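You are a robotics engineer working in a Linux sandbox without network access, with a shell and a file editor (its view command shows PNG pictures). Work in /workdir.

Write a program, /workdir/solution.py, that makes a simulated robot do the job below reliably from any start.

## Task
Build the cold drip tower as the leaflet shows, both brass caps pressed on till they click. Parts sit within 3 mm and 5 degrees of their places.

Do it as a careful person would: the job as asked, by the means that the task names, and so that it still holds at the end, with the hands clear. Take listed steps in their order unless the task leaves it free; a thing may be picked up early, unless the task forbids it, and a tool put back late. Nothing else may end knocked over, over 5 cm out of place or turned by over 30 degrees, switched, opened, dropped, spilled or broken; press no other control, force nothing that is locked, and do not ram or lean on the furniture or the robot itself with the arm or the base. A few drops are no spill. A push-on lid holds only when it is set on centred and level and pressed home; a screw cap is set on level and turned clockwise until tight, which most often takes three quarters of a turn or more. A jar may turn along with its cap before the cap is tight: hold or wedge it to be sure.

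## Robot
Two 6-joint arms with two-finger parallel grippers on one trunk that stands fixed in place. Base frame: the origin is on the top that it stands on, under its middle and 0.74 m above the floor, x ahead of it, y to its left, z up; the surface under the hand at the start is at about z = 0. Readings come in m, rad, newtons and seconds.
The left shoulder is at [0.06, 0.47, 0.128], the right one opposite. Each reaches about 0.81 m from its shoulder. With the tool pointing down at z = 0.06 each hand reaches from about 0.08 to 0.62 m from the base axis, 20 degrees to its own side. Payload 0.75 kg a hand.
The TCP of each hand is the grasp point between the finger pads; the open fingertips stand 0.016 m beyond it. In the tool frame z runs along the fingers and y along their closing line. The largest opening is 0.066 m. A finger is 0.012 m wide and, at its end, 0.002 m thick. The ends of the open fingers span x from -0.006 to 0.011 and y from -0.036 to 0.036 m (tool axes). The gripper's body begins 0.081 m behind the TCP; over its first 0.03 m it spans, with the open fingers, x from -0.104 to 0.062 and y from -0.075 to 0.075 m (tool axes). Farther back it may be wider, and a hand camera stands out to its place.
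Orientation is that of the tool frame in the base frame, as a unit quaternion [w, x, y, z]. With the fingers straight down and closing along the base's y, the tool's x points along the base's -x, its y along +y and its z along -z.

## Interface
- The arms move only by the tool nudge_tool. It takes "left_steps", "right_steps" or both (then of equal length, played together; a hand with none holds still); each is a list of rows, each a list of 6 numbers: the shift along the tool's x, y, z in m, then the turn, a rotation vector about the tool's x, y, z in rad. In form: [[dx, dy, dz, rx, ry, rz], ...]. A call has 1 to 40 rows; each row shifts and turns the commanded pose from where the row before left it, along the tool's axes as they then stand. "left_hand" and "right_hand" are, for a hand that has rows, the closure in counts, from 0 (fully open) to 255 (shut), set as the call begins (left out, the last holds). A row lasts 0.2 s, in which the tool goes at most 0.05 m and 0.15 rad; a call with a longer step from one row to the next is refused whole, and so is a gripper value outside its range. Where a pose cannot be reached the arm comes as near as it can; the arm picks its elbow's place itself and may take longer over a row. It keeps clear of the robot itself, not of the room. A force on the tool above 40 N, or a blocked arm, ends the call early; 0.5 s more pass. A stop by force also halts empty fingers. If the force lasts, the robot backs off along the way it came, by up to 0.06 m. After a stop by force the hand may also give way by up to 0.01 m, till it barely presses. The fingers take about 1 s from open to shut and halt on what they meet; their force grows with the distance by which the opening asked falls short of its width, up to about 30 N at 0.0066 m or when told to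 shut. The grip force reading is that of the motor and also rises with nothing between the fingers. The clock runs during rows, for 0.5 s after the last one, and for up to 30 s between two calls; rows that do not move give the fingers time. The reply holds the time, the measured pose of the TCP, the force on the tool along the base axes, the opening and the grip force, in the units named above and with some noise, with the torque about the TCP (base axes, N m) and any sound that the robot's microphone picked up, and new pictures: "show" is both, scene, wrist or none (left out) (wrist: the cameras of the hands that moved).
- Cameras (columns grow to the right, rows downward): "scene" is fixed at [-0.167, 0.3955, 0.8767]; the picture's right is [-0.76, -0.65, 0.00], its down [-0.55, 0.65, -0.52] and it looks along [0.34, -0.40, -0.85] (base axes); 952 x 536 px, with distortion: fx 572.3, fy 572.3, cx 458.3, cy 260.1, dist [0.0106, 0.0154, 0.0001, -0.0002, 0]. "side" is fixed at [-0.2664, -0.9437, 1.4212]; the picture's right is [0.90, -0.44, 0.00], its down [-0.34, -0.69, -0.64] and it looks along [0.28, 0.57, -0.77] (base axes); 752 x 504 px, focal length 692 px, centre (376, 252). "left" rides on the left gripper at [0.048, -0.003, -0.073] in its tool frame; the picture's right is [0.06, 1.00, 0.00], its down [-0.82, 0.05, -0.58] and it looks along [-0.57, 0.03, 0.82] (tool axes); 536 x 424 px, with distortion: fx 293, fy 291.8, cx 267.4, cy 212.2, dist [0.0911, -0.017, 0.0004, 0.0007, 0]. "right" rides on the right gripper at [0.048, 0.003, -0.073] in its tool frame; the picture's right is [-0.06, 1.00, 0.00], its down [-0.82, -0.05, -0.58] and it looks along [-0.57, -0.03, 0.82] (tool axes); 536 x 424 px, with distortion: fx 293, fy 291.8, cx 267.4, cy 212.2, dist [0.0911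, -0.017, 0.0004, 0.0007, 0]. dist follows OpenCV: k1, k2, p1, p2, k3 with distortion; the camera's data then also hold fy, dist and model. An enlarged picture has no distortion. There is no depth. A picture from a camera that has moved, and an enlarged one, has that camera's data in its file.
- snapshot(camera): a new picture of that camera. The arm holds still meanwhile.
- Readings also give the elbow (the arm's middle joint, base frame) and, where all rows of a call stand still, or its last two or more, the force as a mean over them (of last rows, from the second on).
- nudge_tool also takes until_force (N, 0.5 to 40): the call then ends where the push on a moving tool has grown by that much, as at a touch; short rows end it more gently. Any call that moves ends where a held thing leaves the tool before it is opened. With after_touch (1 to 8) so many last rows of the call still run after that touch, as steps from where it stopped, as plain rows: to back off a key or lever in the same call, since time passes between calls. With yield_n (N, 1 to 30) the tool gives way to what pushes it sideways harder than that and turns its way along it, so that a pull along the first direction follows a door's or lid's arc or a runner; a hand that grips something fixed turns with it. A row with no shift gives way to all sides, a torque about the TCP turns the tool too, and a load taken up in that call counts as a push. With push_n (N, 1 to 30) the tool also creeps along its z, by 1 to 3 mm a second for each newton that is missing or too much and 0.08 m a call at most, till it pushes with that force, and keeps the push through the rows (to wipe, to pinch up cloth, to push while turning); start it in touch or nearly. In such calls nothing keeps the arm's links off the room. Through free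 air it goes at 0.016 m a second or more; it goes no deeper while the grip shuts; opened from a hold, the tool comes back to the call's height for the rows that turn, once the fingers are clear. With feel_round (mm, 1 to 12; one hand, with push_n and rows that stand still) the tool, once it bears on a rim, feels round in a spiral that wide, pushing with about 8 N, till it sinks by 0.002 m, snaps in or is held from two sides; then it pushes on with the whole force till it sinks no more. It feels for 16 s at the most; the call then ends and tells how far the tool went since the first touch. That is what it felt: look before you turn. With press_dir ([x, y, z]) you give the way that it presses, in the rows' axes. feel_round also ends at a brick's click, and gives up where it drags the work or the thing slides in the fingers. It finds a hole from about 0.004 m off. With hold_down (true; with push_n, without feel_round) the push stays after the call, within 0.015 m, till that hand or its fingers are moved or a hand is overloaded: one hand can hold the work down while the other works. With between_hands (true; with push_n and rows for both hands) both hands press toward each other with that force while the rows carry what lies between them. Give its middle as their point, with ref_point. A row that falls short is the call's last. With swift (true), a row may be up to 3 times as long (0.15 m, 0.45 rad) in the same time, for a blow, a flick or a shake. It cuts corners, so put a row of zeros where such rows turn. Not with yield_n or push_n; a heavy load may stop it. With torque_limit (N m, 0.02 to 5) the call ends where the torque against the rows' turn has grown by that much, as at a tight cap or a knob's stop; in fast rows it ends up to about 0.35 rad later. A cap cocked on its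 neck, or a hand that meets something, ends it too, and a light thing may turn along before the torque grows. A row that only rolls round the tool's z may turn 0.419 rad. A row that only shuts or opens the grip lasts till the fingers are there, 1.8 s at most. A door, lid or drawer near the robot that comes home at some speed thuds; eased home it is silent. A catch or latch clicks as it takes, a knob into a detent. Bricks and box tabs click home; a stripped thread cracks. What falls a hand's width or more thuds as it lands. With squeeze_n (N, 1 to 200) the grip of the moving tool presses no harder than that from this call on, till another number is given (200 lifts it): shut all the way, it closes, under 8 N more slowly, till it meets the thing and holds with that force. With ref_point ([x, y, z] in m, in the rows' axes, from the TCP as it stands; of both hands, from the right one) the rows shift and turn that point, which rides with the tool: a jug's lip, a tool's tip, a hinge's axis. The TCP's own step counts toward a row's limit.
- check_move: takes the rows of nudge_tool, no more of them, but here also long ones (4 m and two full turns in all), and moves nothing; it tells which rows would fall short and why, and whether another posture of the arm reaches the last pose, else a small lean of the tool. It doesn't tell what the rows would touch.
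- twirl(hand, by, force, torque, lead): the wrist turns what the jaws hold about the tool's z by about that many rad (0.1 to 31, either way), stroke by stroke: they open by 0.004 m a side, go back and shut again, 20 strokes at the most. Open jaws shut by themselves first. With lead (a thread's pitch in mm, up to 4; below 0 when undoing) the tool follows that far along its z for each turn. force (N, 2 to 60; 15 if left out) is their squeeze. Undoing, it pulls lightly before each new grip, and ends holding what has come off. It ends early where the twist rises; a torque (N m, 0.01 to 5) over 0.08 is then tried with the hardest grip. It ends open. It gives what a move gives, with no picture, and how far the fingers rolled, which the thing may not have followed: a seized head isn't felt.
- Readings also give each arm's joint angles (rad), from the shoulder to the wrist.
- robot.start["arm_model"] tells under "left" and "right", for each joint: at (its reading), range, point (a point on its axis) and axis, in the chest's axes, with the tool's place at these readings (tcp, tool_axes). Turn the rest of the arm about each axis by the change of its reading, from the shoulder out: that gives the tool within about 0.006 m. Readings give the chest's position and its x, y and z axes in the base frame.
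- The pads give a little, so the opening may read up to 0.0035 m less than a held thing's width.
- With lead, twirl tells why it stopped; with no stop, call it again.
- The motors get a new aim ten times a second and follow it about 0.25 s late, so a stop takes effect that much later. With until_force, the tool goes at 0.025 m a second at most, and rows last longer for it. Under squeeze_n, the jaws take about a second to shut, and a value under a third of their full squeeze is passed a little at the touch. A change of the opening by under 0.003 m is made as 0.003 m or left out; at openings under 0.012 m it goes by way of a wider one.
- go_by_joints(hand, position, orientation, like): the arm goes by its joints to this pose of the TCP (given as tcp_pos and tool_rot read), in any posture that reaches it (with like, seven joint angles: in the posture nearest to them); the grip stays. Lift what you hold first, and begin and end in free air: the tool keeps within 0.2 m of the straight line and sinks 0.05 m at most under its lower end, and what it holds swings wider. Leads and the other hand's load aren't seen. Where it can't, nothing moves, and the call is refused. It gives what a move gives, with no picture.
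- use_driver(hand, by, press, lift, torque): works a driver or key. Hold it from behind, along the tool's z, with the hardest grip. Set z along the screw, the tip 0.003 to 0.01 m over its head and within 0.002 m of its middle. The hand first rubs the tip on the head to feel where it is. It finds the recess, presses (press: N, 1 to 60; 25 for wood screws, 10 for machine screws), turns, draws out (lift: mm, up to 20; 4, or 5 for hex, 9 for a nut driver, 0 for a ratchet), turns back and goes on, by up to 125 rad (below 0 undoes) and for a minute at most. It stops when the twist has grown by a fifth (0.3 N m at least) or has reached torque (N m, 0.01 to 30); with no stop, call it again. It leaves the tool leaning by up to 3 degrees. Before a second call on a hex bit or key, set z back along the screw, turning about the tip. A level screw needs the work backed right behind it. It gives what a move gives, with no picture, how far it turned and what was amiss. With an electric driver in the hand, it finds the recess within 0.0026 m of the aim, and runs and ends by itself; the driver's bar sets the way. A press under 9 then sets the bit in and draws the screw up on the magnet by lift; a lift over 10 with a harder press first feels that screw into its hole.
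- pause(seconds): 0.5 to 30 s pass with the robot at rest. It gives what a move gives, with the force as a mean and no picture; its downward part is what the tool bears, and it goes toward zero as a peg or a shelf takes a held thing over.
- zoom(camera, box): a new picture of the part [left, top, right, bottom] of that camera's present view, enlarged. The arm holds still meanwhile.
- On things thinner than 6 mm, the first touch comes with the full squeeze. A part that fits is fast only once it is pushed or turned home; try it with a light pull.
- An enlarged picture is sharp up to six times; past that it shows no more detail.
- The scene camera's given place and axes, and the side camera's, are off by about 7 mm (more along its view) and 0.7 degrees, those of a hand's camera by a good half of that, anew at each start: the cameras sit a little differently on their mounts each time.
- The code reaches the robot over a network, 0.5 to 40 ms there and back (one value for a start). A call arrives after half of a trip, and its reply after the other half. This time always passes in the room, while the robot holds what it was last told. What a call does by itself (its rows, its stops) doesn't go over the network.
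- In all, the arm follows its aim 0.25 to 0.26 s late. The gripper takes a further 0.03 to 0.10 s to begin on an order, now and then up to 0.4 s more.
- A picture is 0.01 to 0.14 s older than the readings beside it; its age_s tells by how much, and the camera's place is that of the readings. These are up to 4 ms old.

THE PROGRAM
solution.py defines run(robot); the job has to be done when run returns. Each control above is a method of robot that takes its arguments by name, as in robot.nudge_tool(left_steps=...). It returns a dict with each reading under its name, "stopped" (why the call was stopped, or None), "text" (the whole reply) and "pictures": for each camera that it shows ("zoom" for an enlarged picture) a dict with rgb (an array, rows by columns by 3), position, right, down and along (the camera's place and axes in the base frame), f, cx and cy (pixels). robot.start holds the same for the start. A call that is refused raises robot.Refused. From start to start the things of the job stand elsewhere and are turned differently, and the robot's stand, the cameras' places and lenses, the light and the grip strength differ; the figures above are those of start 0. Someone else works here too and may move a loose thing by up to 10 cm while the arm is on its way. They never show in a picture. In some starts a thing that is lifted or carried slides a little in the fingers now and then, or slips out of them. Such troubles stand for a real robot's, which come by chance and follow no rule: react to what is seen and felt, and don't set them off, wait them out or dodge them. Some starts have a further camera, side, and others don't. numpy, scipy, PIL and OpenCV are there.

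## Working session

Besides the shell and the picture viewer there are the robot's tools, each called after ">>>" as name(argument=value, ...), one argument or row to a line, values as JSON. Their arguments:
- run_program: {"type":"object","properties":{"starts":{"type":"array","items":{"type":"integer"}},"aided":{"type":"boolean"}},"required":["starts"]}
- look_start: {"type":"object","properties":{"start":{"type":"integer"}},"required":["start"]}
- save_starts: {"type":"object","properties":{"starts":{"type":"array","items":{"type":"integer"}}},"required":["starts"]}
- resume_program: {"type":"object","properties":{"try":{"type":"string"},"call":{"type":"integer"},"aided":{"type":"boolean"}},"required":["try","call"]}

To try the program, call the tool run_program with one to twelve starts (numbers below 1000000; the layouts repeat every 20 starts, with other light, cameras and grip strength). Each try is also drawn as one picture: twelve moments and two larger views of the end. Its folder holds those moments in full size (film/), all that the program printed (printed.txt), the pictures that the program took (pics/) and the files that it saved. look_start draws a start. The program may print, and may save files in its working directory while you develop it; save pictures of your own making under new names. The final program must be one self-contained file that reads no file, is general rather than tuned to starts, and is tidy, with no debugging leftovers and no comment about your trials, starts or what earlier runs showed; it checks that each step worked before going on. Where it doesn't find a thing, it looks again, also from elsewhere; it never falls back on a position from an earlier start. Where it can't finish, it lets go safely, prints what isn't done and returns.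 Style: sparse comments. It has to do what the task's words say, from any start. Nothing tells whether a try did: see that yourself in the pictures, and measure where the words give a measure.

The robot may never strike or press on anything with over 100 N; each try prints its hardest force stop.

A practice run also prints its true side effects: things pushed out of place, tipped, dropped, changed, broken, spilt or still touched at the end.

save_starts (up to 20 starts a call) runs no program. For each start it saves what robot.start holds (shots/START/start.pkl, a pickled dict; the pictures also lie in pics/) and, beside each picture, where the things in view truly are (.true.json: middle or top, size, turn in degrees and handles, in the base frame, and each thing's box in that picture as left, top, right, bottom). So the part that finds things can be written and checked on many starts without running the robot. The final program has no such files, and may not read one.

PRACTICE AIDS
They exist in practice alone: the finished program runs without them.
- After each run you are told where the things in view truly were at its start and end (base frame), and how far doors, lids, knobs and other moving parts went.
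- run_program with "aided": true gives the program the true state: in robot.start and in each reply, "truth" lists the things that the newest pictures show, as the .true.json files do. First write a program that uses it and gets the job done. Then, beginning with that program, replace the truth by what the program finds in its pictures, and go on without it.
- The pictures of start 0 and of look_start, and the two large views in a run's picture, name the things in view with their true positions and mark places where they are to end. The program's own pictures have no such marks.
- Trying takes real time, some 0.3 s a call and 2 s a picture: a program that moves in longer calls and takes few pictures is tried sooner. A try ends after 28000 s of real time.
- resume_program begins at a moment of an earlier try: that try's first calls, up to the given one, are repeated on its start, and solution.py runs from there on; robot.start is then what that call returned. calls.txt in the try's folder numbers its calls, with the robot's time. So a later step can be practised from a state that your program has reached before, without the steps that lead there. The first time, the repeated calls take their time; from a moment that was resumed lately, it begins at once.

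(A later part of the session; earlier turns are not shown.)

View /workdir/v/a.png

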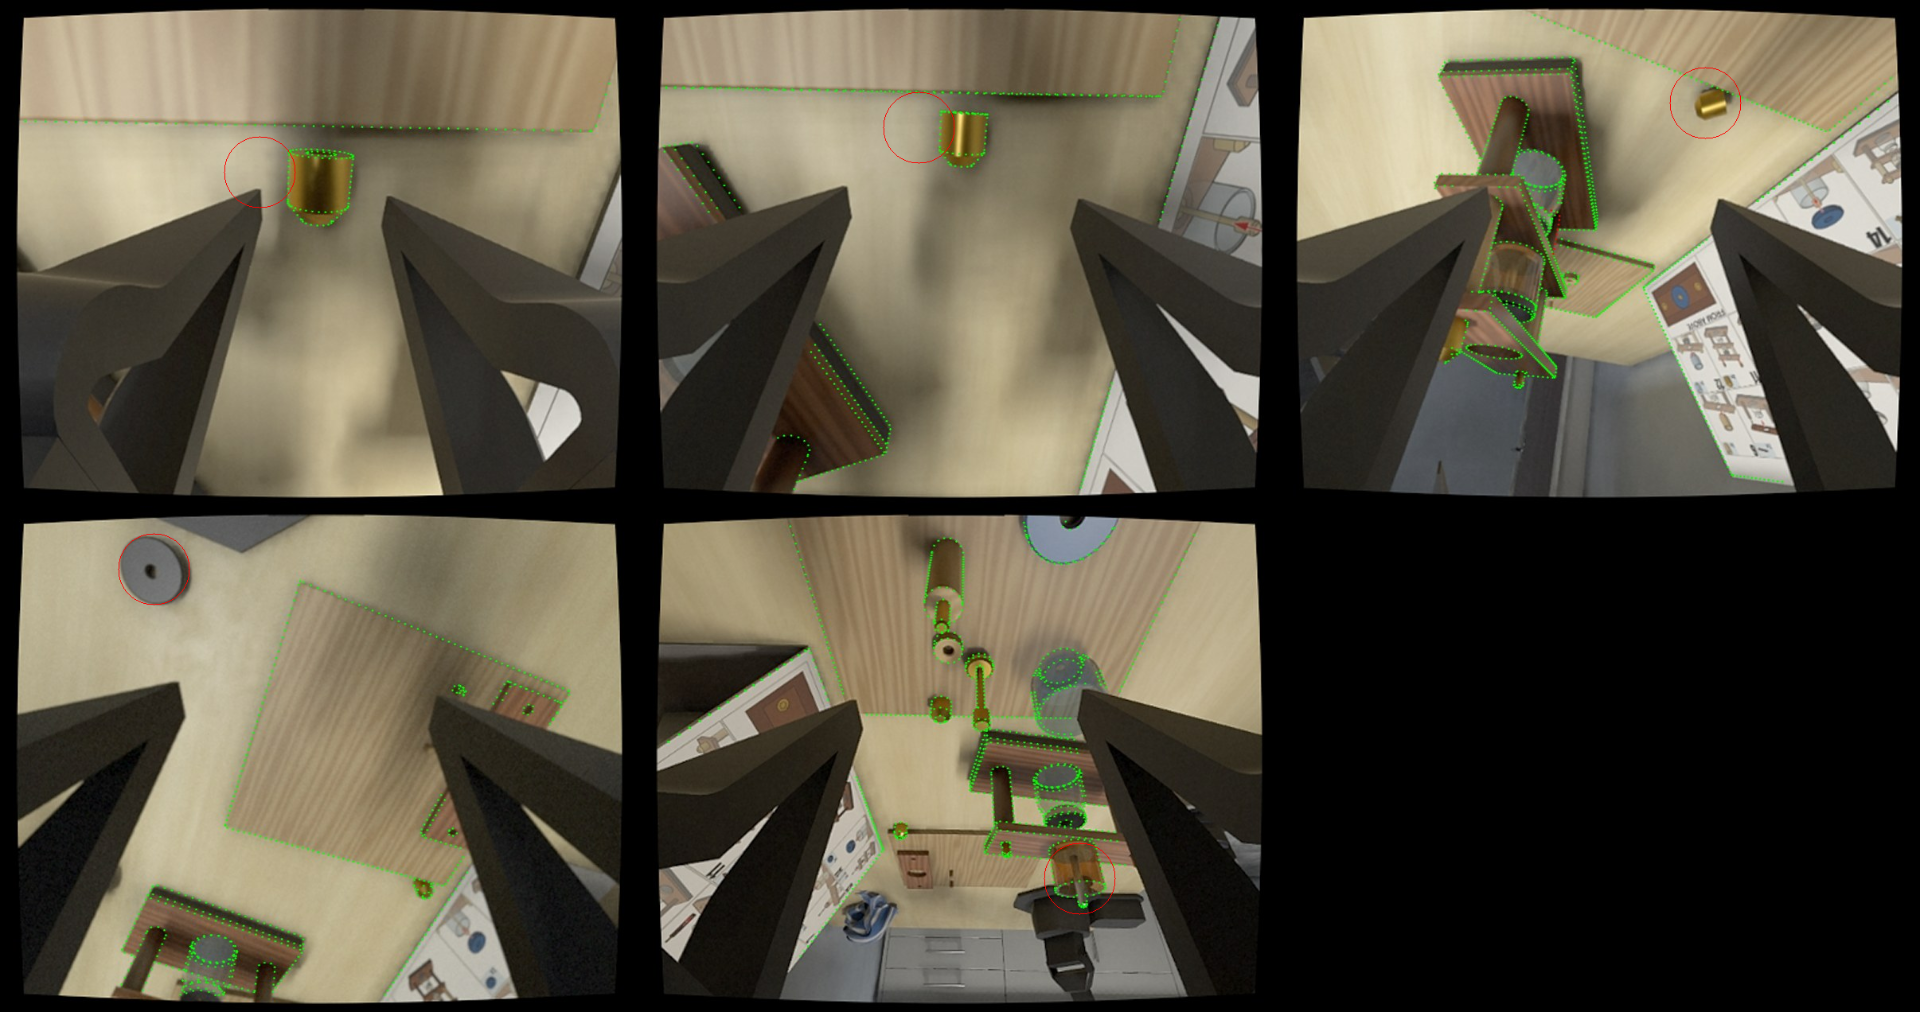

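```bash
cd /workdir; ls; ls dev; wc -l dev/m[1-7].py; cat dev/m1.py dev/m4.py
```

```text
__pycache__
dev
pics
runs
shots
solution.py
start0
v
_all.py
bak1
bak2
bak3
build.py
colours.pkl
data.py
dbg.py
e1.py
e2.py
e3.py
e4.py
e5.py
e5b.py
e6.py
hooks.py
kin.py
lib.py
live.py
m1.py
m2.py
m3.py
m4.py
m5.py
m6.py
m7.py
old_m6.txt
plot.py
t1.py
t10.py
t11.py
t12.py
t13.py
t14.py
t15.py
t16.py
t17.py
t18.py
t19.py
t2.py
t20.py
t21.py
t22.py
t23.py
t24.py
t25.py
t26.py
t27.py
t28.py
t29.py
t3.py
t30.py
t31.py
t32.py
t33.py
t34.py
t35.py
t36.py
t4.py
t40.py
t41.py
t42.py
t43.py
t44.py
t45.py
t46.py
t47.py
t48.py
t49.py
t5.py
t50.py
t51.py
t52.py
t53.py
t54.py
t55.py
t56.py
t57.py
t58.py
t59.py
t6.py
t60.py
t61.py
t62.py
t63.py
t64.py
t65.py
t66.py
t67.py
t68.py
t69.py
t7.py
t70.py
t8.py
t9.py
vis0.py
  147 dev/m1.py
  539 dev/m2.py
  163 dev/m3.py
  208 dev/m4.py
  198 dev/m5.py
  176 dev/m6.py
  371 dev/m7.py
 1802 total
"""Builds the cold drip tower with two arms, guided by the hand cameras."""
import contextlib
import functools
import itertools
import operator
import re

import cv2
import numpy as np
from scipy.sparse.csgraph import dijkstra
from scipy.spatial.transform import Rotation

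MM = 1e-3
UP = np.array([0.0, 0.0, 1.0])
norm = np.linalg.norm
first = operator.itemgetter(0)


# Poses

def rot(v):
    return Rotation.from_rotvec(v).as_matrix()


def rotvec(R):
    return Rotation.from_matrix(R).as_rotvec()


def about(axis, angle):
    """Rotations about a coordinate axis, for an array of angles."""
    i, j = (axis + 1) % 3, (axis + 2) % 3
    R = np.zeros(np.shape(angle) + (3, 3))
    R[..., axis, axis] = 1
    R[..., i, i] = R[..., j, j] = np.cos(angle)
    R[..., j, i] = np.sin(angle)
    R[..., i, j] = -np.sin(angle)
    return R


def pose(p=(0, 0, 0), R=np.eye(3)):
    T = np.zeros(max(np.shape(p)[:-1], np.shape(R)[:-2], key=len) + (4, 4))
    T[..., :3, :3], T[..., :3, 3], T[..., 3, 3] = R, p, 1
    return T


def inv(T):
    R = np.swapaxes(T[..., :3, :3], -1, -2)
    return pose(-(R @ T[..., :3, 3:])[..., 0], R)


def apply(T, X):
    if np.ndim(X) == 1:
        return T[..., :3, :3] @ X + T[..., :3, 3]
    return X @ np.swapaxes(T[..., :3, :3], -1, -2) + T[..., None, :3, 3]


def twist(v):
    v = np.asarray(v, float)
    return pose(v[..., :3], rot(v[..., 3:]))


def untwist(T):
    return np.concatenate([T[..., :3, 3], rotvec(T[..., :3, :3])], -1)


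def adjoint(T):
    (x, y, z), R, A = T[:3, 3], T[:3, :3], np.zeros((6, 6))
    A[:3, :3] = A[3:, 3:] = R
    A[:3, 3:] = np.array([[0, -z, y], [z, 0, -x], [-y, x, 0]]) @ R
    return A


def shifted(T, d):
    return pose(T[..., :3, 3] + d, T[..., :3, :3])


def grid(*axes):
    return np.stack(np.meshgrid(*axes, indexing='ij'), -1).reshape(-1, len(axes))


def pointing(p, heading, tilt):
    """Tool pose with the fingers down, leaning towards the heading by tilt."""
    return pose(p, about(2, heading) @ about(1, np.pi - np.asarray(tilt)))


# Arm kinematics; side is -1 for the left arm and 1 for the right

SIDE = {'left': -1, 'right': 1}
UPPER, FORE, HAND = np.array([0.0596, 0, 0.3]), 0.3, 0.1997
AXES = (2, 1, 1, 2, 1, 2)


def shoulder(side):
    return np.array([0.06, -0.47 * side, 0.128])


def flange(side):
    return pose([0, 0, HAND], rot([0, -0.0008, 0.0008 * side]))


def links(side, q):
    """Frames of the six joints and of the tool."""
    offsets = (shoulder(side), (0, 0, 0), UPPER, (0, 0, FORE), (0, 0, 0), (0, 0, 0))
    T, frames = np.eye(4), []
    for j, (axis, offset) in enumerate(zip(AXES, offsets)):
        T = T @ pose(offset, about(axis, q[..., j] * (side if axis == 2 else 1)))
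        frames.append(T)
    return frames + [T @ flange(side)]


def forward(side, q):
    return links(side, q)[-1]


def inverse(side, T):
    """Joint angles for tool poses; NaN where they are out of reach."""
    T = T @ inv(flange(side))
    w = T[..., :3, 3] - shoulder(side)
    heading, a = np.arctan2(w[..., 1], w[..., 0]), norm(UPPER)
    c = ((w * w).sum(-1) - a * a - FORE ** 2) / (2 * a * FORE)
    bend, crook = np.arccos(np.where(abs(c) <= 1, c, np.nan)), np.arctan2(UPPER[0], UPPER[2])
    lift = np.arctan2(norm(w[..., :2], axis=-1), w[..., 2]) - np.arctan2(FORE * np.sin(bend), a + FORE * c) - crook
    M = np.swapaxes(about(2, heading) @ about(1, lift + bend + crook), -1, -2) @ T[..., :3, :3]
    return np.stack([side * heading, lift, bend + crook, side * np.arctan2(M[..., 1, 2], M[..., 0, 2]),
                     np.arccos(np.clip(M[..., 2, 2], -1, 1)), side * np.arctan2(M[..., 2, 1], -M[..., 2, 0])], -1)


def jacobian(side, q):
    """Shift and turn of the tool, in base axes, for each joint."""
    frames = links(side, q)
    axes = np.array([F[:3, a] * (side if a == 2 else 1) for F, a in zip(frames, AXES)])
    levers = frames[-1][:3, 3] - np.array([F[:3, 3] for F in frames[:6]])
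    return np.vstack([np.cross(axes, levers).T, axes.T])


def gap(A, B):
    """Shift and turn from pose A to pose B, in base axes."""
    return np.r_[B[:3, 3] - A[:3, 3], rotvec(B[:3, :3] @ A[:3, :3].T)]


def read_joints(hand, reply):
    """Joint angles that best agree with the rounded readings."""
    q = np.delete(np.array(reply[hand + '_joint angles']), 2)
    T = pose(reply[hand + '_tcp_pos'], Rotation.from_quat(np.roll(reply[hand + '_tool_rot'], -1)).as_matrix())
    w = np.repeat([12.0, 1.0], 3)
    J = jacobian(SIDE[hand], q) * w[:, None]
    return q + np.linalg.solve(J.T @ J + np.eye(6), J.T @ (gap(forward(SIDE[hand], q), T) * w))


# Planning

# Width, heights of the fingertips on the part, and how far behind the tips it is held, in mm
GRIPS = {
    'carafe': (56, (20, 28), 9), 'chamber': (48, (24, 34), 9), 'glass': (58, (30, 40), 9),
    'white lid': (46, (5,), 4), 'black lid': (48, (6.3,), 4), 'blue lid': (58, (6.3,), 4),
    'dark post': (22, (52, 66), 8), 'pale post': (22, (40, 52), 8), 'deck': (56, (2,), 4),
    'plunger': (8, (43.5,), 5), 'needle': (13, (68,), 5), 'cap': (20, (4,), 6),
}
# Further heights, for a part that lies in a tight spot
SPARE = {'dark post': (4, 28), 'pale post': (4, 22), 'plunger': (14, 29), 'needle': (18, 36, 52),
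         'carafe': (4,), 'chamber': (13, 43), 'glass': (22, 49)}
TILTS = np.array([-1.9, -1.6, -1.3, -0.9, -0.5, -0.25, 0, 0.25, 0.5, 0.7, 0.9, 1.05, 1.2, 1.35, 1.6, 1.9])
LOWEST = np.array([-1.1, -1.75, 0.3, -2.9, 0.25, -2.9])
HIGHEST = np.array([1.31, 1.17, 2.9, 2.9, 1.9, 2.9])
BACK, RISE = 70 * MM, 40 * MM


def grips(kind):
    """Poses of the tool on a part, each with a cost."""
    _, heights, depth = GRIPS[kind]
    shifts = (0, -14, 14, -26, 26, -44, 44, -62, 62) if kind == 'deck' else (0,)
    tilt, height, shift = grid(TILTS, heights + SPARE.get(kind, ()), shifts).T
    pad = np.c_[3.5 + 3 * np.sin(tilt), 0 * tilt, np.full(len(tilt), 16 - depth)] * MM
    G = pointing(np.outer(shift * MM, [1, 0, 0]), 0, tilt) @ pose(-pad)
    tips = apply(G, finger(0, 1, [0])[0])[..., 2].min(1)
    cost = 0.8 * (tilt - 0.5) ** 2 + abs(shift) / 25 + 5 * (~np.isin(height, heights) | (abs(shift) > 30))
    return shifted(G, np.outer(height * MM - tips, UP)), cost


def spins(thing, T):
    """The poses in which the thing looks just as it does in T."""
    if thing.shape.slabs:
        return T @ pose(R=about(2, np.array([0, np.pi])))
    return T @ pose(R=about(2, np.arctan2(T[2, 1], T[2, 0]) + np.arange(24) * np.pi / 12))


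def gaping(kind):
    return min(GRIPS[kind][0] * MM + 16 * MM, OPEN)


def backed(T, distances):
    return T[..., None, :, :] @ pose(-np.outer(distances, UP))


def raised(T, heights):
    return pose(np.outer(heights, UP)) @ T[..., None, :, :]


def strain(q):
    """Cost of postures near the limits or with a twisted forearm; infinite beyond them."""
    edge = np.minimum(q - LOWEST, HIGHEST - q)
    cost = (np.maximum(0, 1 - edge / [0.1, 0.1, 0.45, 0.3, 0.4, 0.3]) ** 2).sum(-1)
    return np.where((edge >= 0).all(-1), 1.5 * cost + 0.12 * q[..., 3] ** 2 + 0.04 * q[..., 5] ** 2, np.inf)


class Planner(World):
    floor = 0
    # Postures of the arms at which this step went wrong before
    shunned = ()

    def balls(self, hand, q, opening, load=None):
        """Balls that cover the arm, the fingers and a load, given as a thing and its pose in the hand."""
        frames, back = self.chain(hand, q)[0], np.array([0, 5, 11, 19, 29, 41, 54, 68, 82]) * MM
        cuts = np.concatenate([finger(opening, sign, back) for sign in (1, -1)])
        local = np.concatenate([cuts, (cuts[:, :1] + cuts[:, 3:]) / 2], 1).reshape(-1, 3)
        radii = np.repeat(np.tile(0.1 * back, 2), 5)
        if load:
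            skin = load[0].shape.skin
            skin = apply(load[1], skin[np.linspace(0, len(skin) - 1, min(len(skin), 90)).astype(int)])
            local, radii = np.r_[local, skin], np.r_[radii, np.full(len(skin), 2 * MM)]
        middles, sizes = arm_balls(frames)
        return np.concatenate([apply(frames[-1], local), middles], -2), np.r_[radii, sizes + 4 * MM]

    def room(self, middles, radii, skip=None, others=None):
        """Free space round each ball, up to 40 mm; others are the balls of the other arm."""
        points, radii = middles.reshape(-1, 3), np.broadcast_to(radii, middles.shape[:-1]).ravel()
        d = np.minimum(np.minimum(points[:, 2] - self.floor, 0.66 - points[:, 0]) - radii, 0.04)
        solids = [(t.shape, self.where(t)) for t in self.things if t.parent not in SIDE and t is not skip]
        for shape, T in solids + FIXTURES:
            middle = apply(T, shape.middle)
            near = np.flatnonzero((points[:, 2] - radii < apply(T, shape.skin)[:, 2].max() + 0.04)
                                  & (abs(points[:, 1] - middle[1]) < shape.bulk + 0.09))
            d[near] = np.minimum(d[near], shape.distance(apply(inv(T), points[near])) - radii[near])
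        if others is not None:
            for middle, radius in zip(*others):
                d = np.minimum(d, norm(points - middle, axis=1) - radii - radius - 15 * MM)
        return d.reshape(middles.shape[:-1])

    def toll(self, hand, T, opening, load=None, skip=None, others=None):
        """Cost of each series of tool poses; infinite where the arm cannot follow it freely."""
        q = self.solve(hand, T)
        cost = strain(q).max(-1)
        cost[~(abs(np.diff(q, axis=-2)).max((-1, -2), initial=0) < 0.7)] = np.inf
        for postures in self.shunned:
            cost += 6 * np.fmax(0, 1 - norm(q - postures[hand], axis=-1).min(-1) / 0.35)
        good = np.isfinite(cost)
        if good.any():
            d = self.room(*self.balls(hand, q[good], opening, load), skip, others).min(-2)
            tight = np.maximum(0, 1 - d / (14 * MM)) ** 2
            cost[good] += np.where(d.min(-1) > -0.6 * MM, 0.08 * tight.sum(-1) + 2 * tight[:, -24:].max(-1), np.inf)
        return cost

    def pick_toll(self, hand, thing, T):
        toll = self.toll(hand, backed(T, [0, BACK / 4, BACK / 2, BACK]), gaping(thing.kind), skip=thing)
        good = np.isfinite(toll)
        toll[good] += self.toll(hand, raised(T[good], [RISE / 2, RISE, 1.5 * RISE]), GRIPS[thing.kind][0] * MM, skip=thing)
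        return toll / 2 + 3 * T[..., 2, 1] ** 2

    def place_toll(self, hand, thing, T, entry):
        width = GRIPS[thing.kind][0] * MM
        toll = self.toll(hand, raised(T, np.linspace(0, entry + RISE, 4)), width, skip=thing)
        good = np.isfinite(toll)
        toll[good] += self.toll(hand, backed(T[good], [0, BACK / 3, BACK]), min(width + 12 * MM, OPEN), skip=thing)
        return toll / 2

    def grasp(self, thing, start, end, entry=0):
        """The cheapest way to take the thing in one pose and set it down in another: cost, hand and grip."""
        G, extra = grips(thing.kind)
        picks, options = spins(thing, start)[:, None] @ G, []
        for hand in SIDE:
            pick = self.pick_toll(hand, thing, picks)
            cost = extra + pick.min(0)
            good = np.isfinite(cost)
            cost[good] += self.place_toll(hand, thing, spins(thing, end)[:, None] @ G[good], entry).min(0)
            best = cost.argmin()
            options.append((cost[best], hand, inv(start) @ picks[pick[:, best].argmin(), best]))
        return min(options, key=first)

    def havens(self, thing):
        """Free places on the table and the boards, as poses in which the thing rests there."""
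        ways = [T for T in rests(thing.shape) if abs(T[2, 2] - 0.5 * (thing.kind != 'needle')) < 0.6]
        for _ in range(1500):
            level, T = self.rng.choice([0, 10 * MM]), ways[self.rng.integers(len(ways)) * self.rng.integers(2)]
            T = shifted(T, [self.rng.uniform(0.12, 0.42), self.rng.normal(0, 0.15), level - 5 * MM])
            skin = apply(T, thing.shape.skin)
            if (self.room(skin + UP * 25 * MM, 0, thing).min() > 20 * MM
                    and self.room(skin * [1, 1, 0] + UP * (level + 2 * MM), 0, thing).max() < 3 * MM
                    and self.air(thing, shifted(T, UP * 25 * MM)) > 20 * MM):
                yield T

    def stopover(self, thing, seat, entry):
        """A free place from which the thing can go to its seat, after the way to put it there."""
        options = []
        for T in itertools.islice(self.havens(thing), 120):
            cost, hand, G = self.grasp(thing, self.where(thing), T)
            cost += self.grasp(thing, T, seat, entry)[0] if np.isfinite(cost) else 0
            options.append((cost + 1 - T[2, 2], hand, G, T))
            if np.isfinite([option[0] for option in options]).sum() > 5:
                break
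        return min(options, key=first, default=(np.inf,))

    def lookout(self, hand, target, others, side):
        """Joint angles from which this hand's camera sees the target past the other arm; side rates its bearings."""
        heading, tilt, reach = grid(np.arange(24) * np.pi / 12, (0.1, 0.35, 0.6, 0.85), (0.17, 0.22, 0.28, 0.35)).T
        camera = mount(SIDE[hand])
        T = pointing(target, heading, tilt) @ pose(-apply(camera, np.outer(reach, [0, -0.25, 0.97])))
        eye = (T @ camera)[:, :3, 3]
        ray = (eye - target) / reach[:, None]
        cost = self.toll(hand, T[:, None], OPEN, others=others)
        line = target + ray[:, None] * np.linspace(0.045, 0.16, 9)[:, None]
        blocked = np.maximum(0, 1 - self.room(line, 0, others=(others[0], others[1] - 15 * MM)).min(1) / 0.022)
        cost += 3 * blocked + 10 * reach + 4 * (ray[:, 2] - 0.55) ** 2 + side(ray[:, :2] / norm(ray[:, :2], axis=1)[:, None])
        return self.solve(hand, T[cost.argmin()]) if np.isfinite(cost.min()) else None

    def route(self, hand, start, goal, opening, load, others):
        """A free way through joint space, as a list of postures, or None."""
        def clear(q):
            return self.room(*self.balls(hand, q, opening, load), others=others)

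        ends = np.array([start, goal])
        drifts = np.r_[np.zeros((3, 2)), self.rng.normal(0, 0.035, (20, 2))]
        moves = pose(np.c_[drifts, np.r_[0.04, 0.09, 0.16, self.rng.uniform(0.04, 0.24, 20)]])
        lifts = self.solve(hand, moves @ self.tool(hand, ends)[:, None]).reshape(-1, 6)
        mixed = start + (goal - start) * self.rng.uniform(size=(40, 1)) + self.rng.normal(0, 0.25, (40, 6))
        mixed[:, 1] -= self.rng.uniform(0, 0.7, 40)
        nodes = np.r_[lifts, [rest_posture(hand)], mixed]
        nodes = nodes[np.isfinite(strain(nodes))]
        nodes = np.r_[ends, nodes[clear(nodes).min(-1) > 0.022]]
        spots, given = self.balls(hand, nodes, opening)[0][:, ::12], clear(ends)
        lengths = norm(spots[:, None] - spots, axis=-1).max(-1) + 0.08 * norm(nodes[:, None] - nodes, axis=-1) + 0.03
        passed = set()
        for _ in range(400):
            before, way = dijkstra(lengths, indices=1, return_predecessors=True)[1], [0]
            if before[0] < 0:
                return None
            while way[-1] != 1:
                way.append(before[way[-1]])
            for a, b in zip(way, way[1:]):
                if (a, b) not in passed:
                    t = np.linspace(0, 1, int(lengths[a, b] / 0.015) + 2)[:, None]
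                    need = np.full((len(t), given.shape[1]), 0.02)
                    for end, along in ((a, t), (b, 1 - t)):
                        need = np.minimum(need, given[end] - 3 * MM + 0.15 * along * lengths[a, b]) if end < 2 else need
                    if (clear(nodes[a] + t * (nodes[b] - nodes[a])) < need).any():
                        lengths[a, b] = lengths[b, a] = 0
                        break
                    passed.add((a, b))
            else:
                return nodes[way]
        return None


def rest_posture(hand):
    side = SIDE[hand]
    return inverse(side, pointing([0.26, -0.33 * side, 0.26], 0.6 * side, 0.1))
```

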